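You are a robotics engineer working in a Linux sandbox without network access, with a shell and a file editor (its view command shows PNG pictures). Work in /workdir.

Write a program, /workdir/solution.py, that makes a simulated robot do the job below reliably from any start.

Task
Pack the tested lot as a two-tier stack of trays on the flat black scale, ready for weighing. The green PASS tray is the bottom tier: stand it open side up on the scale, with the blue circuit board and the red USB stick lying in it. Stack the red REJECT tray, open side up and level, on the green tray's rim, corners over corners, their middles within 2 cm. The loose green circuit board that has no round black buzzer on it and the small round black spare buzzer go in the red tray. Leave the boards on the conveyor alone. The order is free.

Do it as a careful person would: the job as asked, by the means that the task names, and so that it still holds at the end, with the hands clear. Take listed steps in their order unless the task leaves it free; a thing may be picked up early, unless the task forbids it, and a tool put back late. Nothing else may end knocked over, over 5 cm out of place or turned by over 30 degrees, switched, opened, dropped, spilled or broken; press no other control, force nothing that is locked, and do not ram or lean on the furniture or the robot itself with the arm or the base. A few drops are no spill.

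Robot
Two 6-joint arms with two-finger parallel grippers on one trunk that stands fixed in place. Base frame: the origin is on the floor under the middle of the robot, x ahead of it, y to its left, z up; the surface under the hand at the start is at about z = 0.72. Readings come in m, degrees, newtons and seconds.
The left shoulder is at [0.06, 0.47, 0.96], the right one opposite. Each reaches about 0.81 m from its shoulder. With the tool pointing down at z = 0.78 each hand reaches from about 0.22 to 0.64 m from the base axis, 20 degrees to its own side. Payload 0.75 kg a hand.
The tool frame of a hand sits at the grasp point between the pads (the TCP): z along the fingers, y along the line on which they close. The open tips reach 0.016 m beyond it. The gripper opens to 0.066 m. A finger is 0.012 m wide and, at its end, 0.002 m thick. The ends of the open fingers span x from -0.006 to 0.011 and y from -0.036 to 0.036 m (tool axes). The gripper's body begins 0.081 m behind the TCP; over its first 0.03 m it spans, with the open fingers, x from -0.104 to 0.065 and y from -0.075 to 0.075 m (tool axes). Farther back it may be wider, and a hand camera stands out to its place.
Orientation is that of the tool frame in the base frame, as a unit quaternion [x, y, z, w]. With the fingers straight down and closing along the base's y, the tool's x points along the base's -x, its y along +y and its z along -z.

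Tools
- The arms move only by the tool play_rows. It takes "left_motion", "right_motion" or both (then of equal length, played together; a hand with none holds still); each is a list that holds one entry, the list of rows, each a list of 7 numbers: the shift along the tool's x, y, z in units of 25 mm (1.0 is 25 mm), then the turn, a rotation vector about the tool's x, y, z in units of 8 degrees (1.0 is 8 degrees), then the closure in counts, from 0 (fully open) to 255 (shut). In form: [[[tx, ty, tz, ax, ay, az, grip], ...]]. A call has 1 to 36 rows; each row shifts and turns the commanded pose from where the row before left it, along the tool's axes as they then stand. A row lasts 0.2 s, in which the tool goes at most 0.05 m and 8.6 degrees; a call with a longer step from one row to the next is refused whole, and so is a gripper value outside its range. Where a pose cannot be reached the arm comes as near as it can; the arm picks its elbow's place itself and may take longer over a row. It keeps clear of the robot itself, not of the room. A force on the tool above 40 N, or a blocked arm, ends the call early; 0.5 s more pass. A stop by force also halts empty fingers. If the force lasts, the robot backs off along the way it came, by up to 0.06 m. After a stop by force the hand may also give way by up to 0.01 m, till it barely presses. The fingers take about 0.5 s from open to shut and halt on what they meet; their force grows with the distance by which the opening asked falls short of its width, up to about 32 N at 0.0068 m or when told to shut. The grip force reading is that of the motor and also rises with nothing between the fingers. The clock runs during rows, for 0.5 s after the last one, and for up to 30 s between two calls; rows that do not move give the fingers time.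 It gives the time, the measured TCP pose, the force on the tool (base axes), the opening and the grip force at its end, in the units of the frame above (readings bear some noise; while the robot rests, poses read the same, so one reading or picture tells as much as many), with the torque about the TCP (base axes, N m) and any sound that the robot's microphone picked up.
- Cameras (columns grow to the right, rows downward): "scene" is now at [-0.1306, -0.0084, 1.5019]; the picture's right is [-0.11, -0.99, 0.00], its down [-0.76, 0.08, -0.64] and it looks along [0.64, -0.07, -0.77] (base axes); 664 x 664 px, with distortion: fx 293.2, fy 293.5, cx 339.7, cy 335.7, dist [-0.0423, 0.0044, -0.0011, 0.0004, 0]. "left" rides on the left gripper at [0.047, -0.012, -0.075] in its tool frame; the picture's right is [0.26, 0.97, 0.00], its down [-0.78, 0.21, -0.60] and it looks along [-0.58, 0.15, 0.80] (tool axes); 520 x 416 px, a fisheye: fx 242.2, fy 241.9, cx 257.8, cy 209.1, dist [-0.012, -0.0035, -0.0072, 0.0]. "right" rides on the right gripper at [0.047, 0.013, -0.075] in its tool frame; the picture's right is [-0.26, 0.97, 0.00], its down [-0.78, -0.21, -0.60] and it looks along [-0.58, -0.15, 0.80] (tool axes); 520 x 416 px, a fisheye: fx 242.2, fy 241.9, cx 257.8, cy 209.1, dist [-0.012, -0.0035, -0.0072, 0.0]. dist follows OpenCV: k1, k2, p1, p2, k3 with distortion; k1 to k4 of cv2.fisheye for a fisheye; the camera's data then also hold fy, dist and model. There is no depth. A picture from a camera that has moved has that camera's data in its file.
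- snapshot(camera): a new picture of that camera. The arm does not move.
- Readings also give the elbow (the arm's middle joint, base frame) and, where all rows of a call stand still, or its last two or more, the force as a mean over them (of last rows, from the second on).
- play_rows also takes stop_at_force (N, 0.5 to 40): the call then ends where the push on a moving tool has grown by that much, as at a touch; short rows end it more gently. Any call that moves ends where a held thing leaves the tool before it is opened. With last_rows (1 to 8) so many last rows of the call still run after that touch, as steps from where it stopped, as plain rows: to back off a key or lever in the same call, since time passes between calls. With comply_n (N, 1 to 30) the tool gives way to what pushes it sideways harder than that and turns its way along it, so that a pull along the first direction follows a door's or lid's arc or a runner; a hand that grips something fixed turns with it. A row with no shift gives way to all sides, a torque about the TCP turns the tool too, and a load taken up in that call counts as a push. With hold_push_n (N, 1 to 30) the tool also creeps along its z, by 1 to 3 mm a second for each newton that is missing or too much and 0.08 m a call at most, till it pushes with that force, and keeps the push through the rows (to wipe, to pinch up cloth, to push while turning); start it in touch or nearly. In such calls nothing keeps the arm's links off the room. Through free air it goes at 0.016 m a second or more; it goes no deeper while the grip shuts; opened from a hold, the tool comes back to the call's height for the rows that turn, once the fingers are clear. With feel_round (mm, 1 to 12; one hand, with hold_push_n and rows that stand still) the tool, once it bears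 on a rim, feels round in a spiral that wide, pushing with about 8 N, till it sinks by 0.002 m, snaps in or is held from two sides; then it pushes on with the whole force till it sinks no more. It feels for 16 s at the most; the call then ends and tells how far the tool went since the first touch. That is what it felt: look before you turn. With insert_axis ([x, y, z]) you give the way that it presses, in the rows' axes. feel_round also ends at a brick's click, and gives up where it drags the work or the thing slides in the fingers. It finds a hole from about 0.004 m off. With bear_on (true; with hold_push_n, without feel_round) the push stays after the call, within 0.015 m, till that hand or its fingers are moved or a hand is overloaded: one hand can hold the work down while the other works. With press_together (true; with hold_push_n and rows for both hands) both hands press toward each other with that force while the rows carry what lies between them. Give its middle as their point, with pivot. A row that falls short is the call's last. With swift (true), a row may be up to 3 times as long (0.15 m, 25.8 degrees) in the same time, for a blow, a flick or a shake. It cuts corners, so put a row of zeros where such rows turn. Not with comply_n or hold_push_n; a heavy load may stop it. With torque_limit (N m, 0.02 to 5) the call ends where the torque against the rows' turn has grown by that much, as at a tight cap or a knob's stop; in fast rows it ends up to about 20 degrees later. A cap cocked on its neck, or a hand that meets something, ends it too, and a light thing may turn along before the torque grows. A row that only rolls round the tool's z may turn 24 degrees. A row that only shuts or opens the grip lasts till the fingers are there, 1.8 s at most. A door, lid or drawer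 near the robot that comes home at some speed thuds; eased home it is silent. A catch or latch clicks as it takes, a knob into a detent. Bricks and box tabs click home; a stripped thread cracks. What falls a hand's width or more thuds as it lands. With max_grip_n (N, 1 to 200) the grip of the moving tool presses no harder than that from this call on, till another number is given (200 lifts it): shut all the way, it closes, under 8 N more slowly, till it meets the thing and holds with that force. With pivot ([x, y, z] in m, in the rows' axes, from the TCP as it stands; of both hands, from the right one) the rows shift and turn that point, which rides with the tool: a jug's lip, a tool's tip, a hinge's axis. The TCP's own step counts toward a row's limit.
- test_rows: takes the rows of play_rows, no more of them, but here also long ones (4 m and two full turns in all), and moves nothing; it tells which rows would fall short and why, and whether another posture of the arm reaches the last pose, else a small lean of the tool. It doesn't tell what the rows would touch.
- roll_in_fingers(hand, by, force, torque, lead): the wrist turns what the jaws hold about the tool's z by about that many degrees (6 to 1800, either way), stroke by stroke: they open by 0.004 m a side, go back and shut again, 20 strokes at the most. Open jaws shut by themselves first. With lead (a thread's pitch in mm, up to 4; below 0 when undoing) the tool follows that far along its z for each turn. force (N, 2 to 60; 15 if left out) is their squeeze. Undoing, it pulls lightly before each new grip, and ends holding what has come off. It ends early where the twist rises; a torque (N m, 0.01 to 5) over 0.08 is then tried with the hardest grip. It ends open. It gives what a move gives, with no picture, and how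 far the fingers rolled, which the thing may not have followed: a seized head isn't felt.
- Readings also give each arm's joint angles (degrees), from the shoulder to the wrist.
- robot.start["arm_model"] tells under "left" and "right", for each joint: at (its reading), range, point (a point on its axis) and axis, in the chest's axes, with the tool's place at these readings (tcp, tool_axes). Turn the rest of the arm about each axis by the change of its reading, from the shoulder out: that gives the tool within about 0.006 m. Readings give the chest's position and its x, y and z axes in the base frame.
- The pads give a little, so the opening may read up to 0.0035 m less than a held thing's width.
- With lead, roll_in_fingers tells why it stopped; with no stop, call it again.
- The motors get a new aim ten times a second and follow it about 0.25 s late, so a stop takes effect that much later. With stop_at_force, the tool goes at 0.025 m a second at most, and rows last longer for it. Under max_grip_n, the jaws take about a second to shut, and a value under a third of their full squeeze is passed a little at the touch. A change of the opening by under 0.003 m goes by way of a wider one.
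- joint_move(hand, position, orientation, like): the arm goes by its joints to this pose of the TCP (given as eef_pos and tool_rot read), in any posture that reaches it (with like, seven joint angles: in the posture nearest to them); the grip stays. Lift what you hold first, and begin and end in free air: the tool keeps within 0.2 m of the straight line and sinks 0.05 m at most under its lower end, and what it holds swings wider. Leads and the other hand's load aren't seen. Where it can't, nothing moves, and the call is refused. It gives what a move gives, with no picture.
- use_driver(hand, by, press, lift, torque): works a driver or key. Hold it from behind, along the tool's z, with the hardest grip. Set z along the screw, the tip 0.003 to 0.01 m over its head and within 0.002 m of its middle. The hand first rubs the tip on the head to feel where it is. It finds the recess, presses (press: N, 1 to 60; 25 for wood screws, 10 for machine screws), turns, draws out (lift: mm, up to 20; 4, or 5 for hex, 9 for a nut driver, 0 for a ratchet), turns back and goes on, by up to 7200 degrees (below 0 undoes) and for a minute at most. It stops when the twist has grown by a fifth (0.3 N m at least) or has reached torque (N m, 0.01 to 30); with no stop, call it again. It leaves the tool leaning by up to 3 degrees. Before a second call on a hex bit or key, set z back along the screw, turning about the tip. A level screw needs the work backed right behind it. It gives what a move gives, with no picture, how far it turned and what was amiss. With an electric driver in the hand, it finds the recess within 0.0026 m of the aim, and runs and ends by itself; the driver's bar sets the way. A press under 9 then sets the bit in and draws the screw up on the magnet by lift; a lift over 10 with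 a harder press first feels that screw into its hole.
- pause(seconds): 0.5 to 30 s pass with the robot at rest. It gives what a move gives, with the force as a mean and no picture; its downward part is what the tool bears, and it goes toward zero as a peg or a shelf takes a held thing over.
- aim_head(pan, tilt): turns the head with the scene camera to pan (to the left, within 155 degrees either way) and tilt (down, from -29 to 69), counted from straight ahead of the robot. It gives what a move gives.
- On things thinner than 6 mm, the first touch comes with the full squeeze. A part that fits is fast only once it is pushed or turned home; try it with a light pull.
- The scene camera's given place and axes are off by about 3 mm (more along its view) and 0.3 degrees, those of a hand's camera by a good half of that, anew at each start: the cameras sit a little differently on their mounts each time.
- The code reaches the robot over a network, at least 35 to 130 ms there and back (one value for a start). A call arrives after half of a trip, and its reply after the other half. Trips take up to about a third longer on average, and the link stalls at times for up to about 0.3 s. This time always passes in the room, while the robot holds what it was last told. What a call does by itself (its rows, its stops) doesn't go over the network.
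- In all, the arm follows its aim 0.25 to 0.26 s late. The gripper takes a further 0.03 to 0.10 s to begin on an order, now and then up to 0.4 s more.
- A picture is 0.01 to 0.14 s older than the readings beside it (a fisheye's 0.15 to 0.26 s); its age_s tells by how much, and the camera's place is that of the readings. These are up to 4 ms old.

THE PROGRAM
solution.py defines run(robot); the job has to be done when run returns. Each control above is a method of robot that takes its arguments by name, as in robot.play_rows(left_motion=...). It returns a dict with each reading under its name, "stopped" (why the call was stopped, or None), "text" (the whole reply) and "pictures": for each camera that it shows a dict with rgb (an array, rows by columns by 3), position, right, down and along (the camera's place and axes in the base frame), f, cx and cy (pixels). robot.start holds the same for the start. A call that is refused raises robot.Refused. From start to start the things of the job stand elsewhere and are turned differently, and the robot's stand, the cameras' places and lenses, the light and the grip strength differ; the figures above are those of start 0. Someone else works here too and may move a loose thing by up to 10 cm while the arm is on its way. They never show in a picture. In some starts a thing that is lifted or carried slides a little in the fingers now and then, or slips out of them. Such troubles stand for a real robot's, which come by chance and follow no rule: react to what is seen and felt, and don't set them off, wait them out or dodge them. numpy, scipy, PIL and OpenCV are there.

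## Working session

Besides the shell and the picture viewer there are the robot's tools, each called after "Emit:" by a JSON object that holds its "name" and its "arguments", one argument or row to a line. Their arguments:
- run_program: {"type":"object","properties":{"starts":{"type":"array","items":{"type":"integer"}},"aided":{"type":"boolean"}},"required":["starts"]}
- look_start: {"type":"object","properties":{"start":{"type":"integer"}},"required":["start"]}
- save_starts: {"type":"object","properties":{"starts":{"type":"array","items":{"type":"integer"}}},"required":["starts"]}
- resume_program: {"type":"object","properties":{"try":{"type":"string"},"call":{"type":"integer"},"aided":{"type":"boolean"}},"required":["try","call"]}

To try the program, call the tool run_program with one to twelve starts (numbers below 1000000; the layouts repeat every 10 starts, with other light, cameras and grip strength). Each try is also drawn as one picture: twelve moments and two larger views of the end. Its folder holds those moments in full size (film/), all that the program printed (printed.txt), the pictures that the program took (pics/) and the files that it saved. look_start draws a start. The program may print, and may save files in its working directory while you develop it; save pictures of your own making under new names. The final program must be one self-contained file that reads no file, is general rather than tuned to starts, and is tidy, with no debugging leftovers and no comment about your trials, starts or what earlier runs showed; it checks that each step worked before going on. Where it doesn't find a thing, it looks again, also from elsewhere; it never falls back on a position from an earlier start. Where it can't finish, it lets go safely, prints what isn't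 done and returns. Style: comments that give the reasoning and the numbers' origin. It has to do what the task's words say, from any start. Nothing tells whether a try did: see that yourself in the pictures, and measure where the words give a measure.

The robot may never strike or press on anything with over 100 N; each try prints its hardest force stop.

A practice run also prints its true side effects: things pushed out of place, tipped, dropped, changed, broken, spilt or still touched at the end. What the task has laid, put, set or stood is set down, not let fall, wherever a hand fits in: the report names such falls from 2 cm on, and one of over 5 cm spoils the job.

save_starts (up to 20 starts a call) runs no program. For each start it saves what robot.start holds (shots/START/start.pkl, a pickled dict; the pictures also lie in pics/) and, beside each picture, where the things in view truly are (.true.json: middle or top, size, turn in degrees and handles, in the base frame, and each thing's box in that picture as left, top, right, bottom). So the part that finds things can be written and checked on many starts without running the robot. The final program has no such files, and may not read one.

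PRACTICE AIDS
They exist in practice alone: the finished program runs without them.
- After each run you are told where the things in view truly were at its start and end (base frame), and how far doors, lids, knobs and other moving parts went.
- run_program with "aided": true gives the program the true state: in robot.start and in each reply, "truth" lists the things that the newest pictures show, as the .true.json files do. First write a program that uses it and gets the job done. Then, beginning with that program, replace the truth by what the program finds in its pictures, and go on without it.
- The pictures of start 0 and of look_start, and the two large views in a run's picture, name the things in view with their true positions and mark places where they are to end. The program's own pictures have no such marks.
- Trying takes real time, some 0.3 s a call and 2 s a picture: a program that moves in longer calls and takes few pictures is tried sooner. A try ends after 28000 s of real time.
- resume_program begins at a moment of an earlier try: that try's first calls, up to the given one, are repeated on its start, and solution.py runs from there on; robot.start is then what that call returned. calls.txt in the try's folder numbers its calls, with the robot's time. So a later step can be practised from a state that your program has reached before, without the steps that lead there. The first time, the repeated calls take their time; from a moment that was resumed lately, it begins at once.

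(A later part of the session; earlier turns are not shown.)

View /workdir/v/a.png

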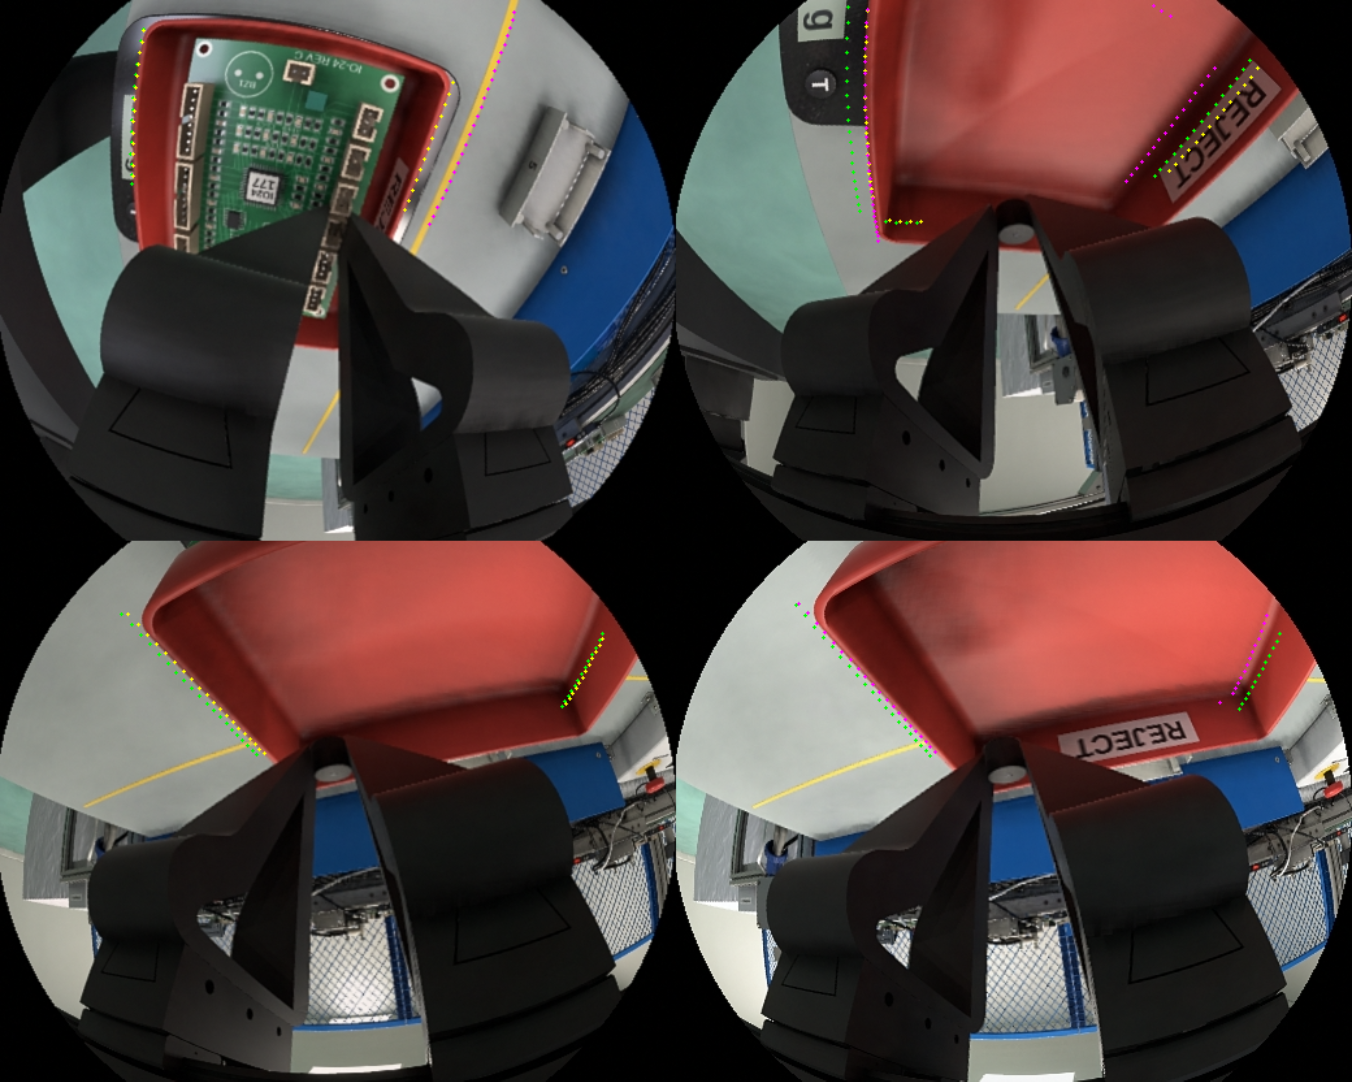

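```bash
cd /workdir && cat mk.sh && wc -l src/*.py && cat src/p4_arm.py
```

```text
#!/bin/sh
cd /workdir
case "$1" in dev) cat src/p*.py dev/h.py > solution.py;; drop) cat src/p*.py dev/h.py dev/drop.py > solution.py;; *) cat src/p*.py > solution.py;; esac; python3 -m py_compile solution.py
  135 src/p1_geometry.py
  247 src/p2_things.py
  264 src/p3_vision.py
  286 src/p4_arm.py
  274 src/p5_bench.py
  142 src/p6_plan.py
  372 src/p7_job.py
 1720 total


# ---------------------------------------------------------------- arms

JOINTS = [0, 1, 3, 4, 5, 6]  # of the seven readings, the third belongs to no joint


class Chain:
    """An arm's kinematics, from robot.start["arm_model"]. Its joints are, in this order: waist,
    shoulder, elbow, forearm roll, wrist bend and wrist roll."""

    def __init__(self, model, chest):
        self.zero = np.array(model["at"])[JOINTS] * DEG
        # 5 degrees inside the ranges, and away from the straight elbow and the straight wrist,
        # near which the robot cannot follow its rows.
        self.low, self.high = np.array(model["range"])[JOINTS].T * DEG + [[5 * DEG], [-5 * DEG]]
        self.high[2], self.low[4] = 161 * DEG, 10 * DEG
        self.points = apply(chest, np.array(model["point"])[JOINTS])
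        axes = np.array(model["axis"])[JOINTS] @ chest[:3, :3].T
        self.axes = axes / np.linalg.norm(axes, axis=1, keepdims=True)
        self.tool = chest @ pose(model["tcp"], orthonormal(np.transpose(model["tool_axes"])))
        self.shoulder = self.points[1]
        self.wrist = apply(inv(self.tool), self.points[4])

    def forward(self, q):
        """Tool pose, Jacobian and a point on each joint's axis."""
        R, p, axes, points = np.eye(3), np.zeros(3), np.empty((6, 3)), np.empty((6, 3))
        for i, angle in enumerate(q - self.zero):
            axes[i], points[i] = R @ self.axes[i], R @ self.points[i] + p
            R = R @ turn(*self.axes[i] * angle)
            p = points[i] - R @ self.points[i]
        T = pose(p, R) @ self.tool
        return T, np.vstack([np.cross(axes, T[:3, 3] - points).T, axes.T]), points

    def solve(self, goal, q):
        """Newton's method from q, in steps short enough to keep its posture. Also tells whether it got there."""
        for _ in range(30):
            T, J, _ = self.forward(q)
            e = minus(goal, T)
            if np.abs(e).max() < 2e-5:
                return q, True
            step = np.linalg.solve(J.T @ J + 1e-6 * np.eye(6), J.T @ e)
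            q = q + step * min(1, 0.4 / np.abs(step).max())
        return q, False

    def arm_vector(self, T):
        """From the shoulder to the wrist, with the tool at T."""
        return apply(T, self.wrist) - self.shoulder

    def angles(self, T, near=None):
        """Joint angles for a pose (elbow up, wrist bent down), or None where it is out of reach."""
        v = self.arm_vector(T)
        if np.linalg.norm(v) > 0.603:  # upper arm and forearm make 0.606 m
            return None
        q = near
        if near is None:
            q = np.r_[np.arctan2(v[1], v[0]) * self.axes[0, 2], np.array([20, 95, 0, 65, 0]) * DEG]
            seed, J, _ = self.forward(q)
            q[5] = minus(T, seed)[3:] @ J[3:, 5]
        q, solved = self.solve(T, q)
        if near is None:
            q[5] = wrap(q[5])
        return q if solved and (q > self.low).all() and (q < self.high).all() else None

    def follow(self, path, q):
        """Joint angles along a path, going on from q; None if a part of it is out of reach."""
        angles = []
        for T in path:
            q = self.angles(T, q)
            if q is None:
                return None
            angles.append(q)
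        return angles

    def strain(self, T, q):
        """How near a pose lies to the ends of the arm's reach; 1 is worth avoiding. The length
        weighs most: beyond 0.59 m the joints' friction alone can read as the 40 N that end a call."""
        over = [(np.linalg.norm(self.arm_vector(T)) - 0.570) / 0.008, (q[2] - 145 * DEG) / (6 * DEG),
                (30 * DEG - q[4]) / (8 * DEG), (abs(q[5]) - 140 * DEG) / (10 * DEG)]
        return np.sum(np.maximum(over, 0) ** 2)


def eased(length):
    """Fractions of a way that is length steps long. They start and end gently, and as the middle
    ones are 1.3 times the mean, there are that many more of them."""
    n = int(np.ceil(1.3 * length + 1e-9))
    s = np.arange(1, n + 1) / n
    return s - 0.3 * np.sin(2 * np.pi * s) / (2 * np.pi)


def line(A, B, step, long_way=False):
    """Poses from A to B. The turn about the vertical is kept apart from the rest, so that what
    is held level stays level. A turn counts as the way that a point 0.22 m off, like the wrist, goes."""
    D = B[:3, :3] @ A[:3, :3].T
    yaw = np.arctan2(D[1, 0] - D[0, 1], D[0, 0] + D[1, 1])
    rest = Rotation.from_matrix(turn(z=-yaw) @ D).as_rotvec()
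    if long_way:
        yaw -= np.copysign(2 * np.pi, yaw)
    shift = B[:3, 3] - A[:3, 3]
    length = max(np.linalg.norm(shift), np.hypot(yaw, np.linalg.norm(rest)) * 0.22) / step
    return [pose(A[:3, 3] + shift * k, turn(z=yaw * k) @ turn(*rest * k) @ A[:3, :3]) for k in eased(length)]


def hand_balls(gap):
    """Balls (x, y, z, radius in the tool frame) that fill the fingers, the body (given), the
    camera (given) and, last, the two that fill the wrist."""
    half = gap / 2 / MM
    finger = [(x, half + r, z, r) for z, r, xs in [(14, 2, (-4, 6)), (5, 3, (-5, 7)), (-5, 4.5, (-6, 8)),
                                                   (-16, 6.5, (-7, 8)), (-30, 10, (-8, 9)), (-50, 15, (-12, 12))]
              for x in xs]
    body = [(x, y, -96, 15) for x in np.linspace(-89, 50, 7) for y in np.linspace(-60, 60, 6)]
    rest = [(47, 0, -80, 22), (0, 0, -150, 45), (0, 0, -200, 45)]
    return np.array(finger + [(x, -y, z, r) for x, y, z, r in finger] + body + rest) * MM


class Arm:
    """One arm with its gripper and camera. It has three poses: the one last commanded, the one
    read from the motors, which lags behind that, and the hand's true one. Goals are true poses."""

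    def __init__(self, robot, side):
        start = robot.start
        self.robot, self.side = robot, side
        chest = pose(start["chest position"], np.transpose(start["chest axes"]))
        self.chain = Chain(start["arm_model"][side], chest)
        self.note(start)
        self.mount = inv(self.read) @ View(start["pictures"][side]).place
        self.lens, self.gain = start["pictures"][side], white_balance(start["pictures"][side])
        self.command, self.grip = None, 0
        # The way each joint last went, and what its lag is beyond the model, for either way.
        self.way, self.trim = np.ones(6), np.zeros((2, 6))
        # The true pose against the one that is read.
        self.shift, self.twist = np.zeros(3), np.eye(3)

    def note(self, reply):
        """Take over the readings. The angles are solved for the pose, which is read more finely."""
        side = self.side
        self.read = pose(reply[side + "_eef_pos"], Rotation.from_quat(reply[side + "_tool_rot"]).as_matrix())
        self.joints = [float(angle) for angle in reply[side + "_joint angles"]]
        self.q = self.chain.solve(self.read, np.array(self.joints)[JOINTS] * DEG)[0]
        self.gap = reply[side + "_finger_gap"]

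    @property
    def hand(self):
        """Where the hand truly is, as far as its camera has told."""
        return pose(self.read[:3, 3] + self.shift, self.twist @ self.read[:3, :3])

    def as_read(self, T):
        """What the motors read when the hand is truly at T."""
        return pose(T[:3, 3] - self.shift, self.twist.T @ T[:3, :3])

    def correct(self, seen, known):
        """Take the hand to be where it must be for a thing seen at one pose to stand at the other."""
        hand = known @ inv(seen) @ self.hand
        self.shift, self.twist = hand[:3, 3] - self.read[:3, 3], hand[:3, :3] @ self.read[:3, :3].T

    def angles(self, T):
        return self.chain.angles(self.as_read(T))

    def within_reach(self, T):
        """T, drawn in towards the shoulder till the arm is no longer than 0.585 m (see Chain.strain)."""
        v = self.chain.arm_vector(self.as_read(T))
        share = np.sqrt(max(0.585 ** 2 - v[2] ** 2, 0)) / np.linalg.norm(v[:2])
        return pose(v * (1, 1, 0) * min(share - 1, 0)) @ T

    def balls(self, T, q, gap):
        """The hand and, last, four balls for the forearm, in the base frame."""
        local = hand_balls(gap)
        elbow, wrist = self.chain.forward(q)[2][[2, 4]]
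        forearm = [np.r_[wrist + (elbow - wrist) * k, 35 * MM] for k in (0.2, 0.4, 0.6, 0.8)]
        return np.vstack([np.column_stack([apply(T, local[:, :3]), local[:, 3]]), forearm])

    def view(self):
        """A new picture. The camera's place in it is a fresher reading than the last move's."""
        picture = self.robot.snapshot(camera=self.side)["pictures"][self.side]
        view = View(picture, self.gain)
        self.read = view.place @ inv(self.mount)
        self.q = self.chain.solve(self.read, self.q)[0]
        view.place = self.hand @ self.mount
        view.blockers = [(self.hand, solid) for solid in finger_solids(self.gap, 3 * MM)]
        return view

    def lag(self, q, way):
        """How far the joints come to rest from their command: the arm's weight draws them down
        and friction holds them back. At the shoulder both grow with the reach (degrees, measured)."""
        reach = np.linalg.norm(self.chain.arm_vector(self.chain.forward(q)[0])[:2])
        weight = np.array([0, 4.0 * reach - 0.46, 0.28, 0, 0.1, 0])
        friction = np.array([0.15, 1.85 * reach + 0.35, 0.28, 0.2, 0.1, 0.15])
        return (weight - way * friction) * DEG + ((1 + way) * self.trim[0] + (1 - way) * self.trim[1]) / 2

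    def resync(self):
        """Rows go on from the commanded pose, which is not known at first or after a stop.
        joint_move sets it outright; 20 mm up is more than the arm sags, so the hand does not sink."""
        goal = raised(self.read, 20 * MM)
        try:
            self.note(self.robot.joint_move(hand=self.side, position=goal[:3, 3].tolist(), like=self.joints,
                                            orientation=Rotation.from_matrix(goal[:3, :3]).as_quat().tolist()))
        except self.robot.Refused:
            goal = self.chain.forward(self.q - self.lag(self.q, self.way))[0]
        self.command = goal

    def play(self, commands, still=0):
        """Command these poses, then stand for some rows. A row counts in 25 mm and 8 degrees, and
        may be 50 mm and 8.6 degrees long; a call takes 36 of them (given)."""
        if self.command is None:
            self.resync()
        rows = []
        for T in commands:
            local = inv(self.command) @ T
            rv = Rotation.from_matrix(local[:3, :3]).as_rotvec()
            n = int(np.ceil(max(np.linalg.norm(local[:3, 3]) / 0.048, np.linalg.norm(rv) / (8.3 * DEG), 1e-6)))
            for i in range(n):
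                rows.append([*turn(*rv * -i / n) @ local[:3, 3] / n / 0.025, *rv / n / (8 * DEG), self.grip])
            self.command = T
        rows += [[0] * 6 + [self.grip]] * still
        for i in range(0, len(rows), 36):
            try:
                reply = self.robot.play_rows(**{self.side + "_motion": [np.array(rows[i:i + 36], float).tolist()]})
            except self.robot.Refused as refusal:
                self.command = None
                raise Trouble("a move was refused: %s" % refusal)
            self.note(reply)
            if reply["stopped"]:
                self.command = None
                raise Trouble("a move was %s" % reply["stopped"])

    def run(self, angles, free=True):
        """Go through these joint angles, each commanded ahead by its lag, and come to rest."""
        commands, before = [], self.q
        for q in angles:
            self.way = np.where(np.abs(q - before) > 0.02 * DEG, np.sign(q - before), self.way)
            if not free:
                # Near a touch the shoulder counts as going down: a change of its way moves the command by 2 cm.
                self.way[1] = 1
            commands.append(self.chain.forward(q - self.lag(q, self.way))[0])
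            before = q
        self.play(commands, still=2)
        if free:
            # In free air what is left over is lag, and trims the next command; that of the other
            # way a little too, as a load adds to both. More than any lag means that the arm is caught.
            if np.abs(self.q - angles[-1]).max() > 4 * DEG:
                self.command = None
                raise Trouble("the %s arm did not get where it was sent" % self.side)
            self.trim += np.outer([1, 1], self.q - angles[-1]) * np.where([self.way > 0, self.way < 0], 1, 0.3)
            self.trim = np.clip(self.trim, -1.2 * DEG, 1.2 * DEG)

    def trace(self, path, free=True):
        angles = self.chain.follow([self.as_read(T) for T in path], self.q)
        if angles is None:
            raise Trouble("the %s arm cannot reach far enough" % self.side)
        self.run(angles, free)

    def move(self, goal, step=20 * MM, free=True):
        """Go straight to goal. A step takes 0.2 s (given), so 20 mm is 0.1 m a second."""
        self.trace(line(self.hand, goal, step), free)

    def swing(self, goal):
        """Go to goal by the joints, which cannot leave the arm's reach on the way. The steps are
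        two thirds of what a row allows, since the way bends."""
        q = self.angles(goal)
        if q is None:
            raise Trouble("the %s arm cannot reach far enough" % self.side)
        length = max(np.linalg.norm(goal[:3, 3] - self.hand[:3, 3]) / (33 * MM), np.abs(q - self.q).max() / (6 * DEG))
        self.run([self.q + (q - self.q) * k for k in eased(length)])

    def touch_down(self, goal, start, step=2.5 * MM, beyond=True):
        """Lower the hand to start over goal, and on in steps till it is held up, or is at goal
        and may not go beyond. Tells how far over goal it ends.

        The force reading is mostly friction, so the touch is told by the height: two steps bring
        the hand down by less than one. At about 1 N a millimetre the soft arm then presses with a
        few newtons, and a command in the middle of the shoulder's friction takes those off."""
        self.move(raised(goal, start), 12 * MM)
        height, over = min(start, self.hand[2, 3] - goal[2, 3]), []
        while height > -35 * MM:  # the goal may be wrong by as much as a tray is high
            height -= step
            self.move(raised(goal, height), free=False)
            over.append(self.hand[2, 3] - goal[2, 3])
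            if (len(over) > 2 and over[-3] - over[-1] < 0.8 * step) or (not beyond and over[-1] < 1 * MM):
                self.play([self.chain.forward(self.q - self.lag(self.q, np.array([0, -0.15, 0, 0, 0, 0])))[0]], still=1)
                return over[-1]
        raise Trouble("the %s hand met nothing where it should" % self.side)

    def set_gap(self, gap):
        """Open or shut the fingers; 0 is the full grip."""
        self.grip = int(np.clip(255 * (1 - gap / FULL_GAP), 0, 255))
        self.play([], still=2)
```

```bash
cd /workdir && cat src/p7_job.py
```

```text
# ---------------------------------------------------------------- the job

# Out of the scene camera's view of the bench and of the other arm's way, inside the guard at the right.
PARKED = {"left": pose((0.30, 0.44, 0.99), down(np.pi)), "right": pose((0.30, -0.37, 0.99), down(np.pi))}
TRAVEL_Z = 0.87  # the finger tips clear the stack, which ends at 0.808 m, by 45 mm
TRIES = 6        # for one thing; the whole job may meet four times as many troubles


class Job:
    def __init__(self, robot):
        self.robot, self.bench = robot, Bench()
        self.arms = [Arm(robot, "left"), Arm(robot, "right")]
        self.gain = white_balance(robot.start["pictures"]["scene"])
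        self.plan = None  # of the step in hand
        self.load = None  # the same, while the fingers hold its thing
        self.failed = []  # for each trouble so far, the plan of its step or None

    def other(self, arm):
        return self.arms[arm is self.arms[0]]

    def travel(self, arm, goal):
        """Take the empty hand to goal: up, across over everything on the bench, and down."""
        if arm.hand[2, 3] < TRAVEL_Z - 10 * MM:
            arm.move(arm.within_reach(raised(arm.hand, TRAVEL_Z - arm.hand[2, 3])))
        arm.grip = 0
        if goal[2, 3] < TRAVEL_Z:
            arm.swing(arm.within_reach(raised(goal, TRAVEL_Z - goal[2, 3])))
            arm.move(goal)
        else:
            arm.swing(goal)

    def park(self, arm):
        if np.abs(minus(arm.hand, PARKED[arm.side])[:3]).max() > 30 * MM:
            self.travel(arm, PARKED[arm.side])

    def survey(self):
        for arm in self.arms:
            self.park(arm)
        self.bench.survey(View(self.robot.snapshot(camera="scene")["pictures"]["scene"], self.gain))

    def seek(self, thing):
        """Look for a thing with the hands' cameras: where it last was, then all over the bench.
        The places lie closer together than the 0.26 m that one look searches."""
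        bench = self.bench
        aims = [] if thing.pose is None else [thing.pose[:3, 3]]
        for aim in aims + [np.array([x, y, TABLE]) for y in (-0.12, 0.12, -0.33, 0.34) for x in (0.36, 0.5)]:
            arm = self.arms[bool(aim[1] < 0)]
            self.park(self.other(arm))
            eyes = [aim + (-back, 0, 0.25) for back in (0.02, 0.08, 0.14)]
            with contextlib.suppress(Trouble):  # then it looks from where it is
                self.travel(arm, vantage(bench, arm, eyes, aim, aim + box((-0.1, -0.12, 0), (0.1, 0.12, 0))))
            fit = bench.sight(arm.view(), thing, aim)
            if fit is not None and fit.share > 0.7:  # it may be anywhere, so the match has to be good
                break
        else:
            thing.put(None)
            thing.astray = False
            raise Trouble("the %s is nowhere to be seen" % thing.name)
        T = fit.pose if thing.aslant else levelled(fit.pose, bench.floor(thing, arm.hand[:3, 3], fit.pose[:3, 3]))
        thing.put(thing.turned_like(T, thing.pose))
        home = bench.homes.get(thing)
        if thing in bench.parts and home.pose is not None and home.covers(T[:3, 3]):
            with contextlib.suppress(Trouble):  # if it does not lie in there well, it is picked up again
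                self.check(arm, home, arm.hand, thing)
        self.park(arm)

    def give_up_on(self, thing, why):
        if thing in self.bench.parts:
            self.bench.misses.append((thing, thing.pose))
        raise Trouble(why)

    def look(self, arm, thing, view=None):
        if not self.bench.see(arm, thing, view or arm.view()):
            self.give_up_on(thing, "the %s is not where it was seen" % thing.name)

    def choose(self, thing):
        self.plan = make_plan(self.bench, self.arms, thing, self.failed)
        if self.plan is None:
            self.give_up_on(thing, "no arm can take the %s to the %s" % (thing.name, self.bench.homes[thing].name))
        return self.plan

    def check(self, arm, tray, like, *more):
        """Look into a tray, with the hand turned much as in the pose like, so that the correction
        it gives holds there. From 0.2 m right above, all four walls show between the fingers."""
        middle = apply(tray.pose, (0, 0, 20 * MM))
        near = arm.chain.shoulder - middle
        near *= (1, 1, 0) / np.linalg.norm(near[:2])
        eyes = [middle + near * shift + (0, 0, 0.2) for shift in (0, 0.03, 0.06)]
        rim = apply(raised(tray.pose, tray.size[2]), tray.rim[0])
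        self.travel(arm, vantage(self.bench, arm, eyes, middle, rim, like=like))
        self.contents(arm, tray, *more)

    def contents(self, arm, tray, *more):
        """See that the tray stands where it should, with all that it should hold so far, and more."""
        view = arm.view()
        self.look(arm, tray, view)
        if tray.astray:
            return
        for thing in self.bench.parts:
            if (thing in more or thing.holder is tray) and not self.bench.lies_in(arm, thing, view):
                raise Trouble("the %s does not lie in the %s" % (thing.name, tray.name))

    def approach(self, thing):
        """Close in on a thing till two looks in a row show it at one place, the last from just
        over it: someone may move it while the hand is on its way. Gives the plan that fits there."""
        bench, used = self.bench, None
        plan = self.choose(thing)
        for _ in range(TRIES):
            arm, planned = plan.arm, thing.pose
            if used not in (None, arm):
                self.park(used)
            if isinstance(thing, Tray):
                self.check(arm, thing, thing.pose @ plan.grip)
            else:
                if used is not arm:
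                    self.check(arm, plan.home, plan.target @ plan.grip)
                self.travel(arm, raised(thing.pose @ plan.grip, LOOK_HEIGHT))
                self.look(arm, thing)
            used = arm
            room, goal = bench.room(thing), thing.pose @ plan.grip
            # A plan seeks 15 mm of room, so it holds for a thing that lies that far from where it was thought.
            if (apart(thing.pose, planned) > 15 * MM or plan.opening not in thing.openings
                    or awkwardness(arm, goal, plan.opening, room, LOOK_HEIGHT)[1] is None
                    or not way(bench, plan, thing.pose, plan.target, None)):
                plan = self.choose(thing)
                continue
            if isinstance(thing, Tray):
                self.travel(arm, raised(goal, 70 * MM))
            # The last look is from as low as the wide open fingers can go: the lower, the less an
            # error in the hand's tilt matters.
            stops = [raised(goal, z * MM) for z in (35, 50, 70)]
            arm.move(next((T for T in stops if room.clearance(arm.balls(T, arm.q, FULL_GAP)) > 6 * MM), stops[-1]))
            T = bench.refit(arm.view(), thing, thing.pose)
            if T is not None and apart(T, thing.pose) < 14 * MM:
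                thing.put(T if tilt_of(thing.pose) > 1 * DEG else levelled(T))
                return plan
        raise Trouble("the %s does not lie still" % thing.name)

    def pick(self, thing):
        """Grip a thing. The parts are so flat that the finger tips first feel for what they lie on."""
        plan = self.approach(thing)
        arm, goal = plan.arm, thing.pose @ plan.grip
        sight = (thing.pose - arm.hand @ arm.mount)[:3, 3]
        arm.set_gap(plan.opening)
        if isinstance(thing, Tray):
            arm.move(raised(goal, 26 * MM))  # the tips are just over the rim
            arm.move(goal, 8 * MM, free=False)
        else:
            arm.touch_down(goal, 14 * MM, beyond=not thing.aslant)  # what leans would give way unfelt
        over = arm.hand[2, 3] - goal[2, 3]
        if over > 16 * MM:  # more than the hand's height can be wrong
            raise Trouble("the fingers came down on top of the %s" % thing.name)
        if isinstance(thing, Buzzer):
            # It is too small for a picture to tell its distance, but the touch has told that; along a
            # slanting line of sight that also moves it across the narrow pads. The tips then stay
            # 3 mm up, or they would drag the red tray along as they open on its floor.
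            thing.put(pose(sight * over / sight[2]) @ thing.pose)
            arm.move(raised(arm.hand, 11 * MM))
            arm.touch_down(raised(thing.pose @ plan.grip, 3 * MM), 7.5 * MM, beyond=False)
        self.load = plan
        arm.set_gap(0)
        if not thing.thickness[0] < arm.gap < thing.thickness[1]:
            self.load = None
            raise Trouble("the fingers missed the %s" % thing.name)
        plan.grip = inv(thing.pose) @ arm.hand
        return plan

    def carry(self, plan, end):
        """Take what is held to over the pose end."""
        path = way(self.bench, plan, plan.held, end, plan.arm.q)
        if path is None:
            raise Trouble("there is no way to carry the %s" % plan.thing.name)
        plan.arm.trace(path)
        if plan.arm.gap < plan.thing.thickness[0]:
            raise Trouble("the %s slipped out" % plan.thing.name)

    def release(self, arm):
        """Open by 4 mm a side, which keeps the fingers off the walls, and rise over a tray's 35 mm."""
        self.load = None
        arm.set_gap(arm.gap + 8 * MM)
        arm.move(raised(arm.hand, 45 * MM), 10 * MM)

    def lay(self, thing):
        """Put a thing on the scale or in its tray. A part is checked there at once; the green tray
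        is checked by the next survey, which sees it together with the scale."""
        bench, plan = self.bench, self.pick(thing)
        arm, home = plan.arm, plan.home
        self.carry(plan, plan.target)

        # One picture shows how the thing now sits in the fingers, and the tray under it.
        view = arm.view()
        held = bench.refit(view, thing, plan.held)
        if held is not None:
            plan.grip = inv(held) @ arm.hand
        if home is not bench.scale:
            view.blockers.append((plan.held, Solid(thing.corners, 8 * MM)))
            T = bench.refit(view, home, home.pose)
            if T is None:  # the tray has been moved; all of it shows from higher up
                arm.move(raised(arm.hand, 60 * MM))
                self.look(arm, home)
                self.carry(plan, plan.target)
            else:
                home.put(levelled(T, home.pose[2, 3]), home.holder)

        # Line up over the rim, and go down in stages: each one trims the arm's lag for the next.
        goal = plan.target @ plan.grip
        arm.move(raised(goal, arm.hand[2, 3] - goal[2, 3] - 5 * MM))
        arm.move(raised(goal, 24 * MM), 12 * MM)
        if arm.touch_down(goal, 12 * MM) > 16 * MM:
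            raise Trouble("something is in the way of the %s" % thing.name)
        thing.put(plan.target)
        thing.astray = False
        self.release(arm)

        if home is not bench.scale:
            twist = arm.twist
            self.check(arm, home, plan.target @ plan.grip, thing)
            # The check takes the tray for level, so a top tier that has tipped shows as a jump in
            # the hand's correction. With one side down in the green tray it would lean by 11 degrees.
            if home is bench.red and tilt_of(pose(R=arm.twist @ twist.T)) > 4 * DEG:
                home.lose()
                raise Trouble("the red tray has tipped")

    def post(self, plan, watcher):
        """A pose from which the free hand's camera looks down on both rims, clear of the other hand.
        An outline is fitted best from inside its walls, so the first choice is 8 mm inside the near one."""
        arm, green, final = plan.arm, plan.home, plan.target @ plan.grip
        middle, side = green.pose[:3, 3], np.sign(watcher.chain.shoulder[1])
        rims = np.vstack([apply(raised(green.pose, z), green.rim[0]) for z in (35 * MM, 85 * MM)])
        beside = np.vstack([arm.balls(raised(final, z), arm.q, 20 * MM)[:-4] for z in (0, 30 * MM, 60 * MM)])
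        eyes = [middle + (0, side * y, z) for y in (0.072, 0.12) for z in (0.28, 0.24)]
        return vantage(self.bench, watcher, eyes, middle + (0, 0, 50 * MM), rims, beside=beside)

    def watch(self, plan, watcher):
        """The watching camera's view, without the hand that holds the red tray."""
        arm, view = plan.arm, watcher.view()
        body = Solid(box((-0.104, -0.075, -0.25), (0.065, 0.075, -0.081)), 8 * MM)  # the gripper's (given)
        view.blockers += [(arm.hand, solid) for solid in finger_solids(arm.gap, 10 * MM) + [body]]
        return view

    def offset(self, plan, watcher, guess):
        """How far the watching camera sees the red tray from its place; this corrects the grip too.
        That camera has not moved since it saw the green tray, so its own error cancels. The height
        matters here, so three walls or more have to fit."""
        T = self.bench.refit(self.watch(plan, watcher), plan.thing, guess, least=0.85)
        if T is None:
            raise Trouble("the red tray is not to be seen over the green one")
        plan.grip = inv(T) @ plan.arm.hand
        return minus(T, plan.target)

    def lift_off(self, plan, watcher):
        """Lift the red tray off again, and see whether it has dragged the green one along. Held 30 mm
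        off towards a corner it shows two walls of that, which are enough as their height is known."""
        arm, green = plan.arm, plan.home
        arm.move(raised(arm.hand, 20 * MM), 8 * MM)
        arm.move(pose((-30 * MM, 30 * MM * np.sign(arm.chain.shoulder[1]), 0)) @ arm.hand, 12 * MM)
        view = self.watch(plan, watcher)
        view.blockers.append((plan.held, Solid(plan.thing.corners, 6 * MM)))
        T = self.bench.refit(view, green, green.pose, SCENE_SIGMA)
        if T is None:
            raise Trouble("the green tray is not to be seen under the red one")
        green.put(levelled(T, green.pose[2, 3]), green.holder)
        arm.move(raised(plan.target, 20 * MM) @ plan.grip, 12 * MM)

    def stack(self):
        """Set the red tray on the green one's rim, guided by the free hand's camera."""
        bench = self.bench
        green, red, plan = bench.green, bench.red, self.pick(bench.red)
        arm, watcher = plan.arm, self.other(plan.arm)
        if apart(plan.held, green.pose) < 0.14:  # it hides the green tray, so it is taken aside first
            self.carry(plan, pose((0, 0.2 * np.sign(arm.chain.shoulder[1]), 0)) @ plan.target)
            red.put(levelled(plan.held, TABLE))
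        self.travel(watcher, self.post(plan, watcher))
        surveyed = green.pose
        self.contents(watcher, green)
        if apart(green.pose, surveyed) > TILTED_ERROR:
            green.put(green.pose)
            raise Trouble("the green tray has been moved on the scale")
        self.carry(plan, plan.target)

        self.offset(plan, watcher, plan.held)
        # The tray stands if two opposite walls of 3 mm bear it. So it is set down, and lifted and
        # aimed anew, till one pair is met within 1.8 mm and the other is about met too.
        aim = np.zeros(6)
        for tries_left in reversed(range(7)):
            for height in (17 * MM, 11 * MM):
                arm.move(raised(plus(plan.target, aim), height) @ plan.grip, 12 * MM)
                self.offset(plan, watcher, plan.held)
            arm.touch_down(plus(plan.target, aim) @ plan.grip, 8 * MM, 2 * MM)
            off = self.offset(plan, watcher, plan.held)
            walls = np.abs(off[:3] @ green.pose[:3, :2]) + abs(off[5]) * green.size[1::-1] / 4
            if not tries_left or (off[2] < 2.5 * MM and walls.min() < 1.8 * MM and walls.max() < 3.5 * MM):
                break
            aim[:2] -= 0.5 * np.clip(off[:2], -3 * MM, 3 * MM)  # half, as a part of the miss is chance
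            self.lift_off(plan, watcher)

        # It counts as stacked only once it is seen to stand by itself, well within the task's 20 mm.
        red.lose(plan.target)
        self.release(arm)
        self.park(arm)
        off = self.offset(plan, watcher, plan.target)
        red.put(plus(plan.target, off))
        if np.abs(off[:3]).max() > 8 * MM or abs(off[5]) > 5 * DEG or tilt_of(red.pose) > 2.5 * DEG:
            raise Trouble("the red tray does not stand squarely on the green one")
        red.put(levelled(red.pose, plan.target[2, 3]), green)
        red.astray = False

    def recover(self):
        """Set down what is still held, where it came from or else where it is, and free the hands."""
        plan = self.load
        if plan is not None:
            arm, thing = plan.arm, plan.thing
            if arm.gap > thing.thickness[0]:
                self.park(self.other(arm))
                with contextlib.suppress(Trouble):
                    if apart(plan.held, thing.pose) > 10 * MM:
                        self.carry(plan, thing.pose)
                goal = levelled(plan.held, TABLE) @ plan.grip
                with contextlib.suppress(Trouble):
                    arm.touch_down(goal, max(arm.hand[2, 3] - goal[2, 3] - 10 * MM, 0), 4 * MM)
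            thing.lose(levelled(plan.held, self.bench.floor_under(thing, plan.held[:3, 3])))
            self.load = None
        for arm in self.arms:
            if arm.grip == 255:
                self.release(arm)

    def bring(self, thing):
        """One step of the job."""
        for needed in (self.bench.homes[thing], thing):
            if needed.pose is None or needed.astray:
                self.seek(needed)
        if thing not in self.bench.todo():
            return  # it was found lying in its tray
        if thing is self.bench.red:
            self.stack()
        else:
            self.lay(thing)

    def work(self):
        """Do step after step till a survey, with both hands parked, leaves nothing that can be done."""
        self.robot.aim_head(pan=0, tilt=55)  # the middle of the bench, from the head
        for arm in self.arms:
            arm.resync()
        tries = collections.Counter()
        while len(self.failed) < 4 * TRIES:
            self.plan = None
            try:
                self.recover()
                self.survey()
                ready = [t for t in self.bench.todo() if tries[t] < TRIES and self.bench.ready(t)]
                if not ready:
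                    return
                # After two tries at a thing the others go first; they may be what hides it.
                thing = min(ready, key=lambda t: tries[t] // 2)
                tries[thing] += 1
                self.bring(thing)
            except Trouble as trouble:
                print("Trying again, as %s." % trouble)
                self.failed.append(self.plan)
        with contextlib.suppress(Trouble):
            self.recover()
            self.survey()


def run(robot):
    job = Job(robot)
    job.work()
    for thing in job.bench.todo():
        where = "on" if isinstance(thing, Tray) else "in"
        print("Not done: putting the %s %s the %s." % (thing.name, where, job.bench.homes[thing].name))
```

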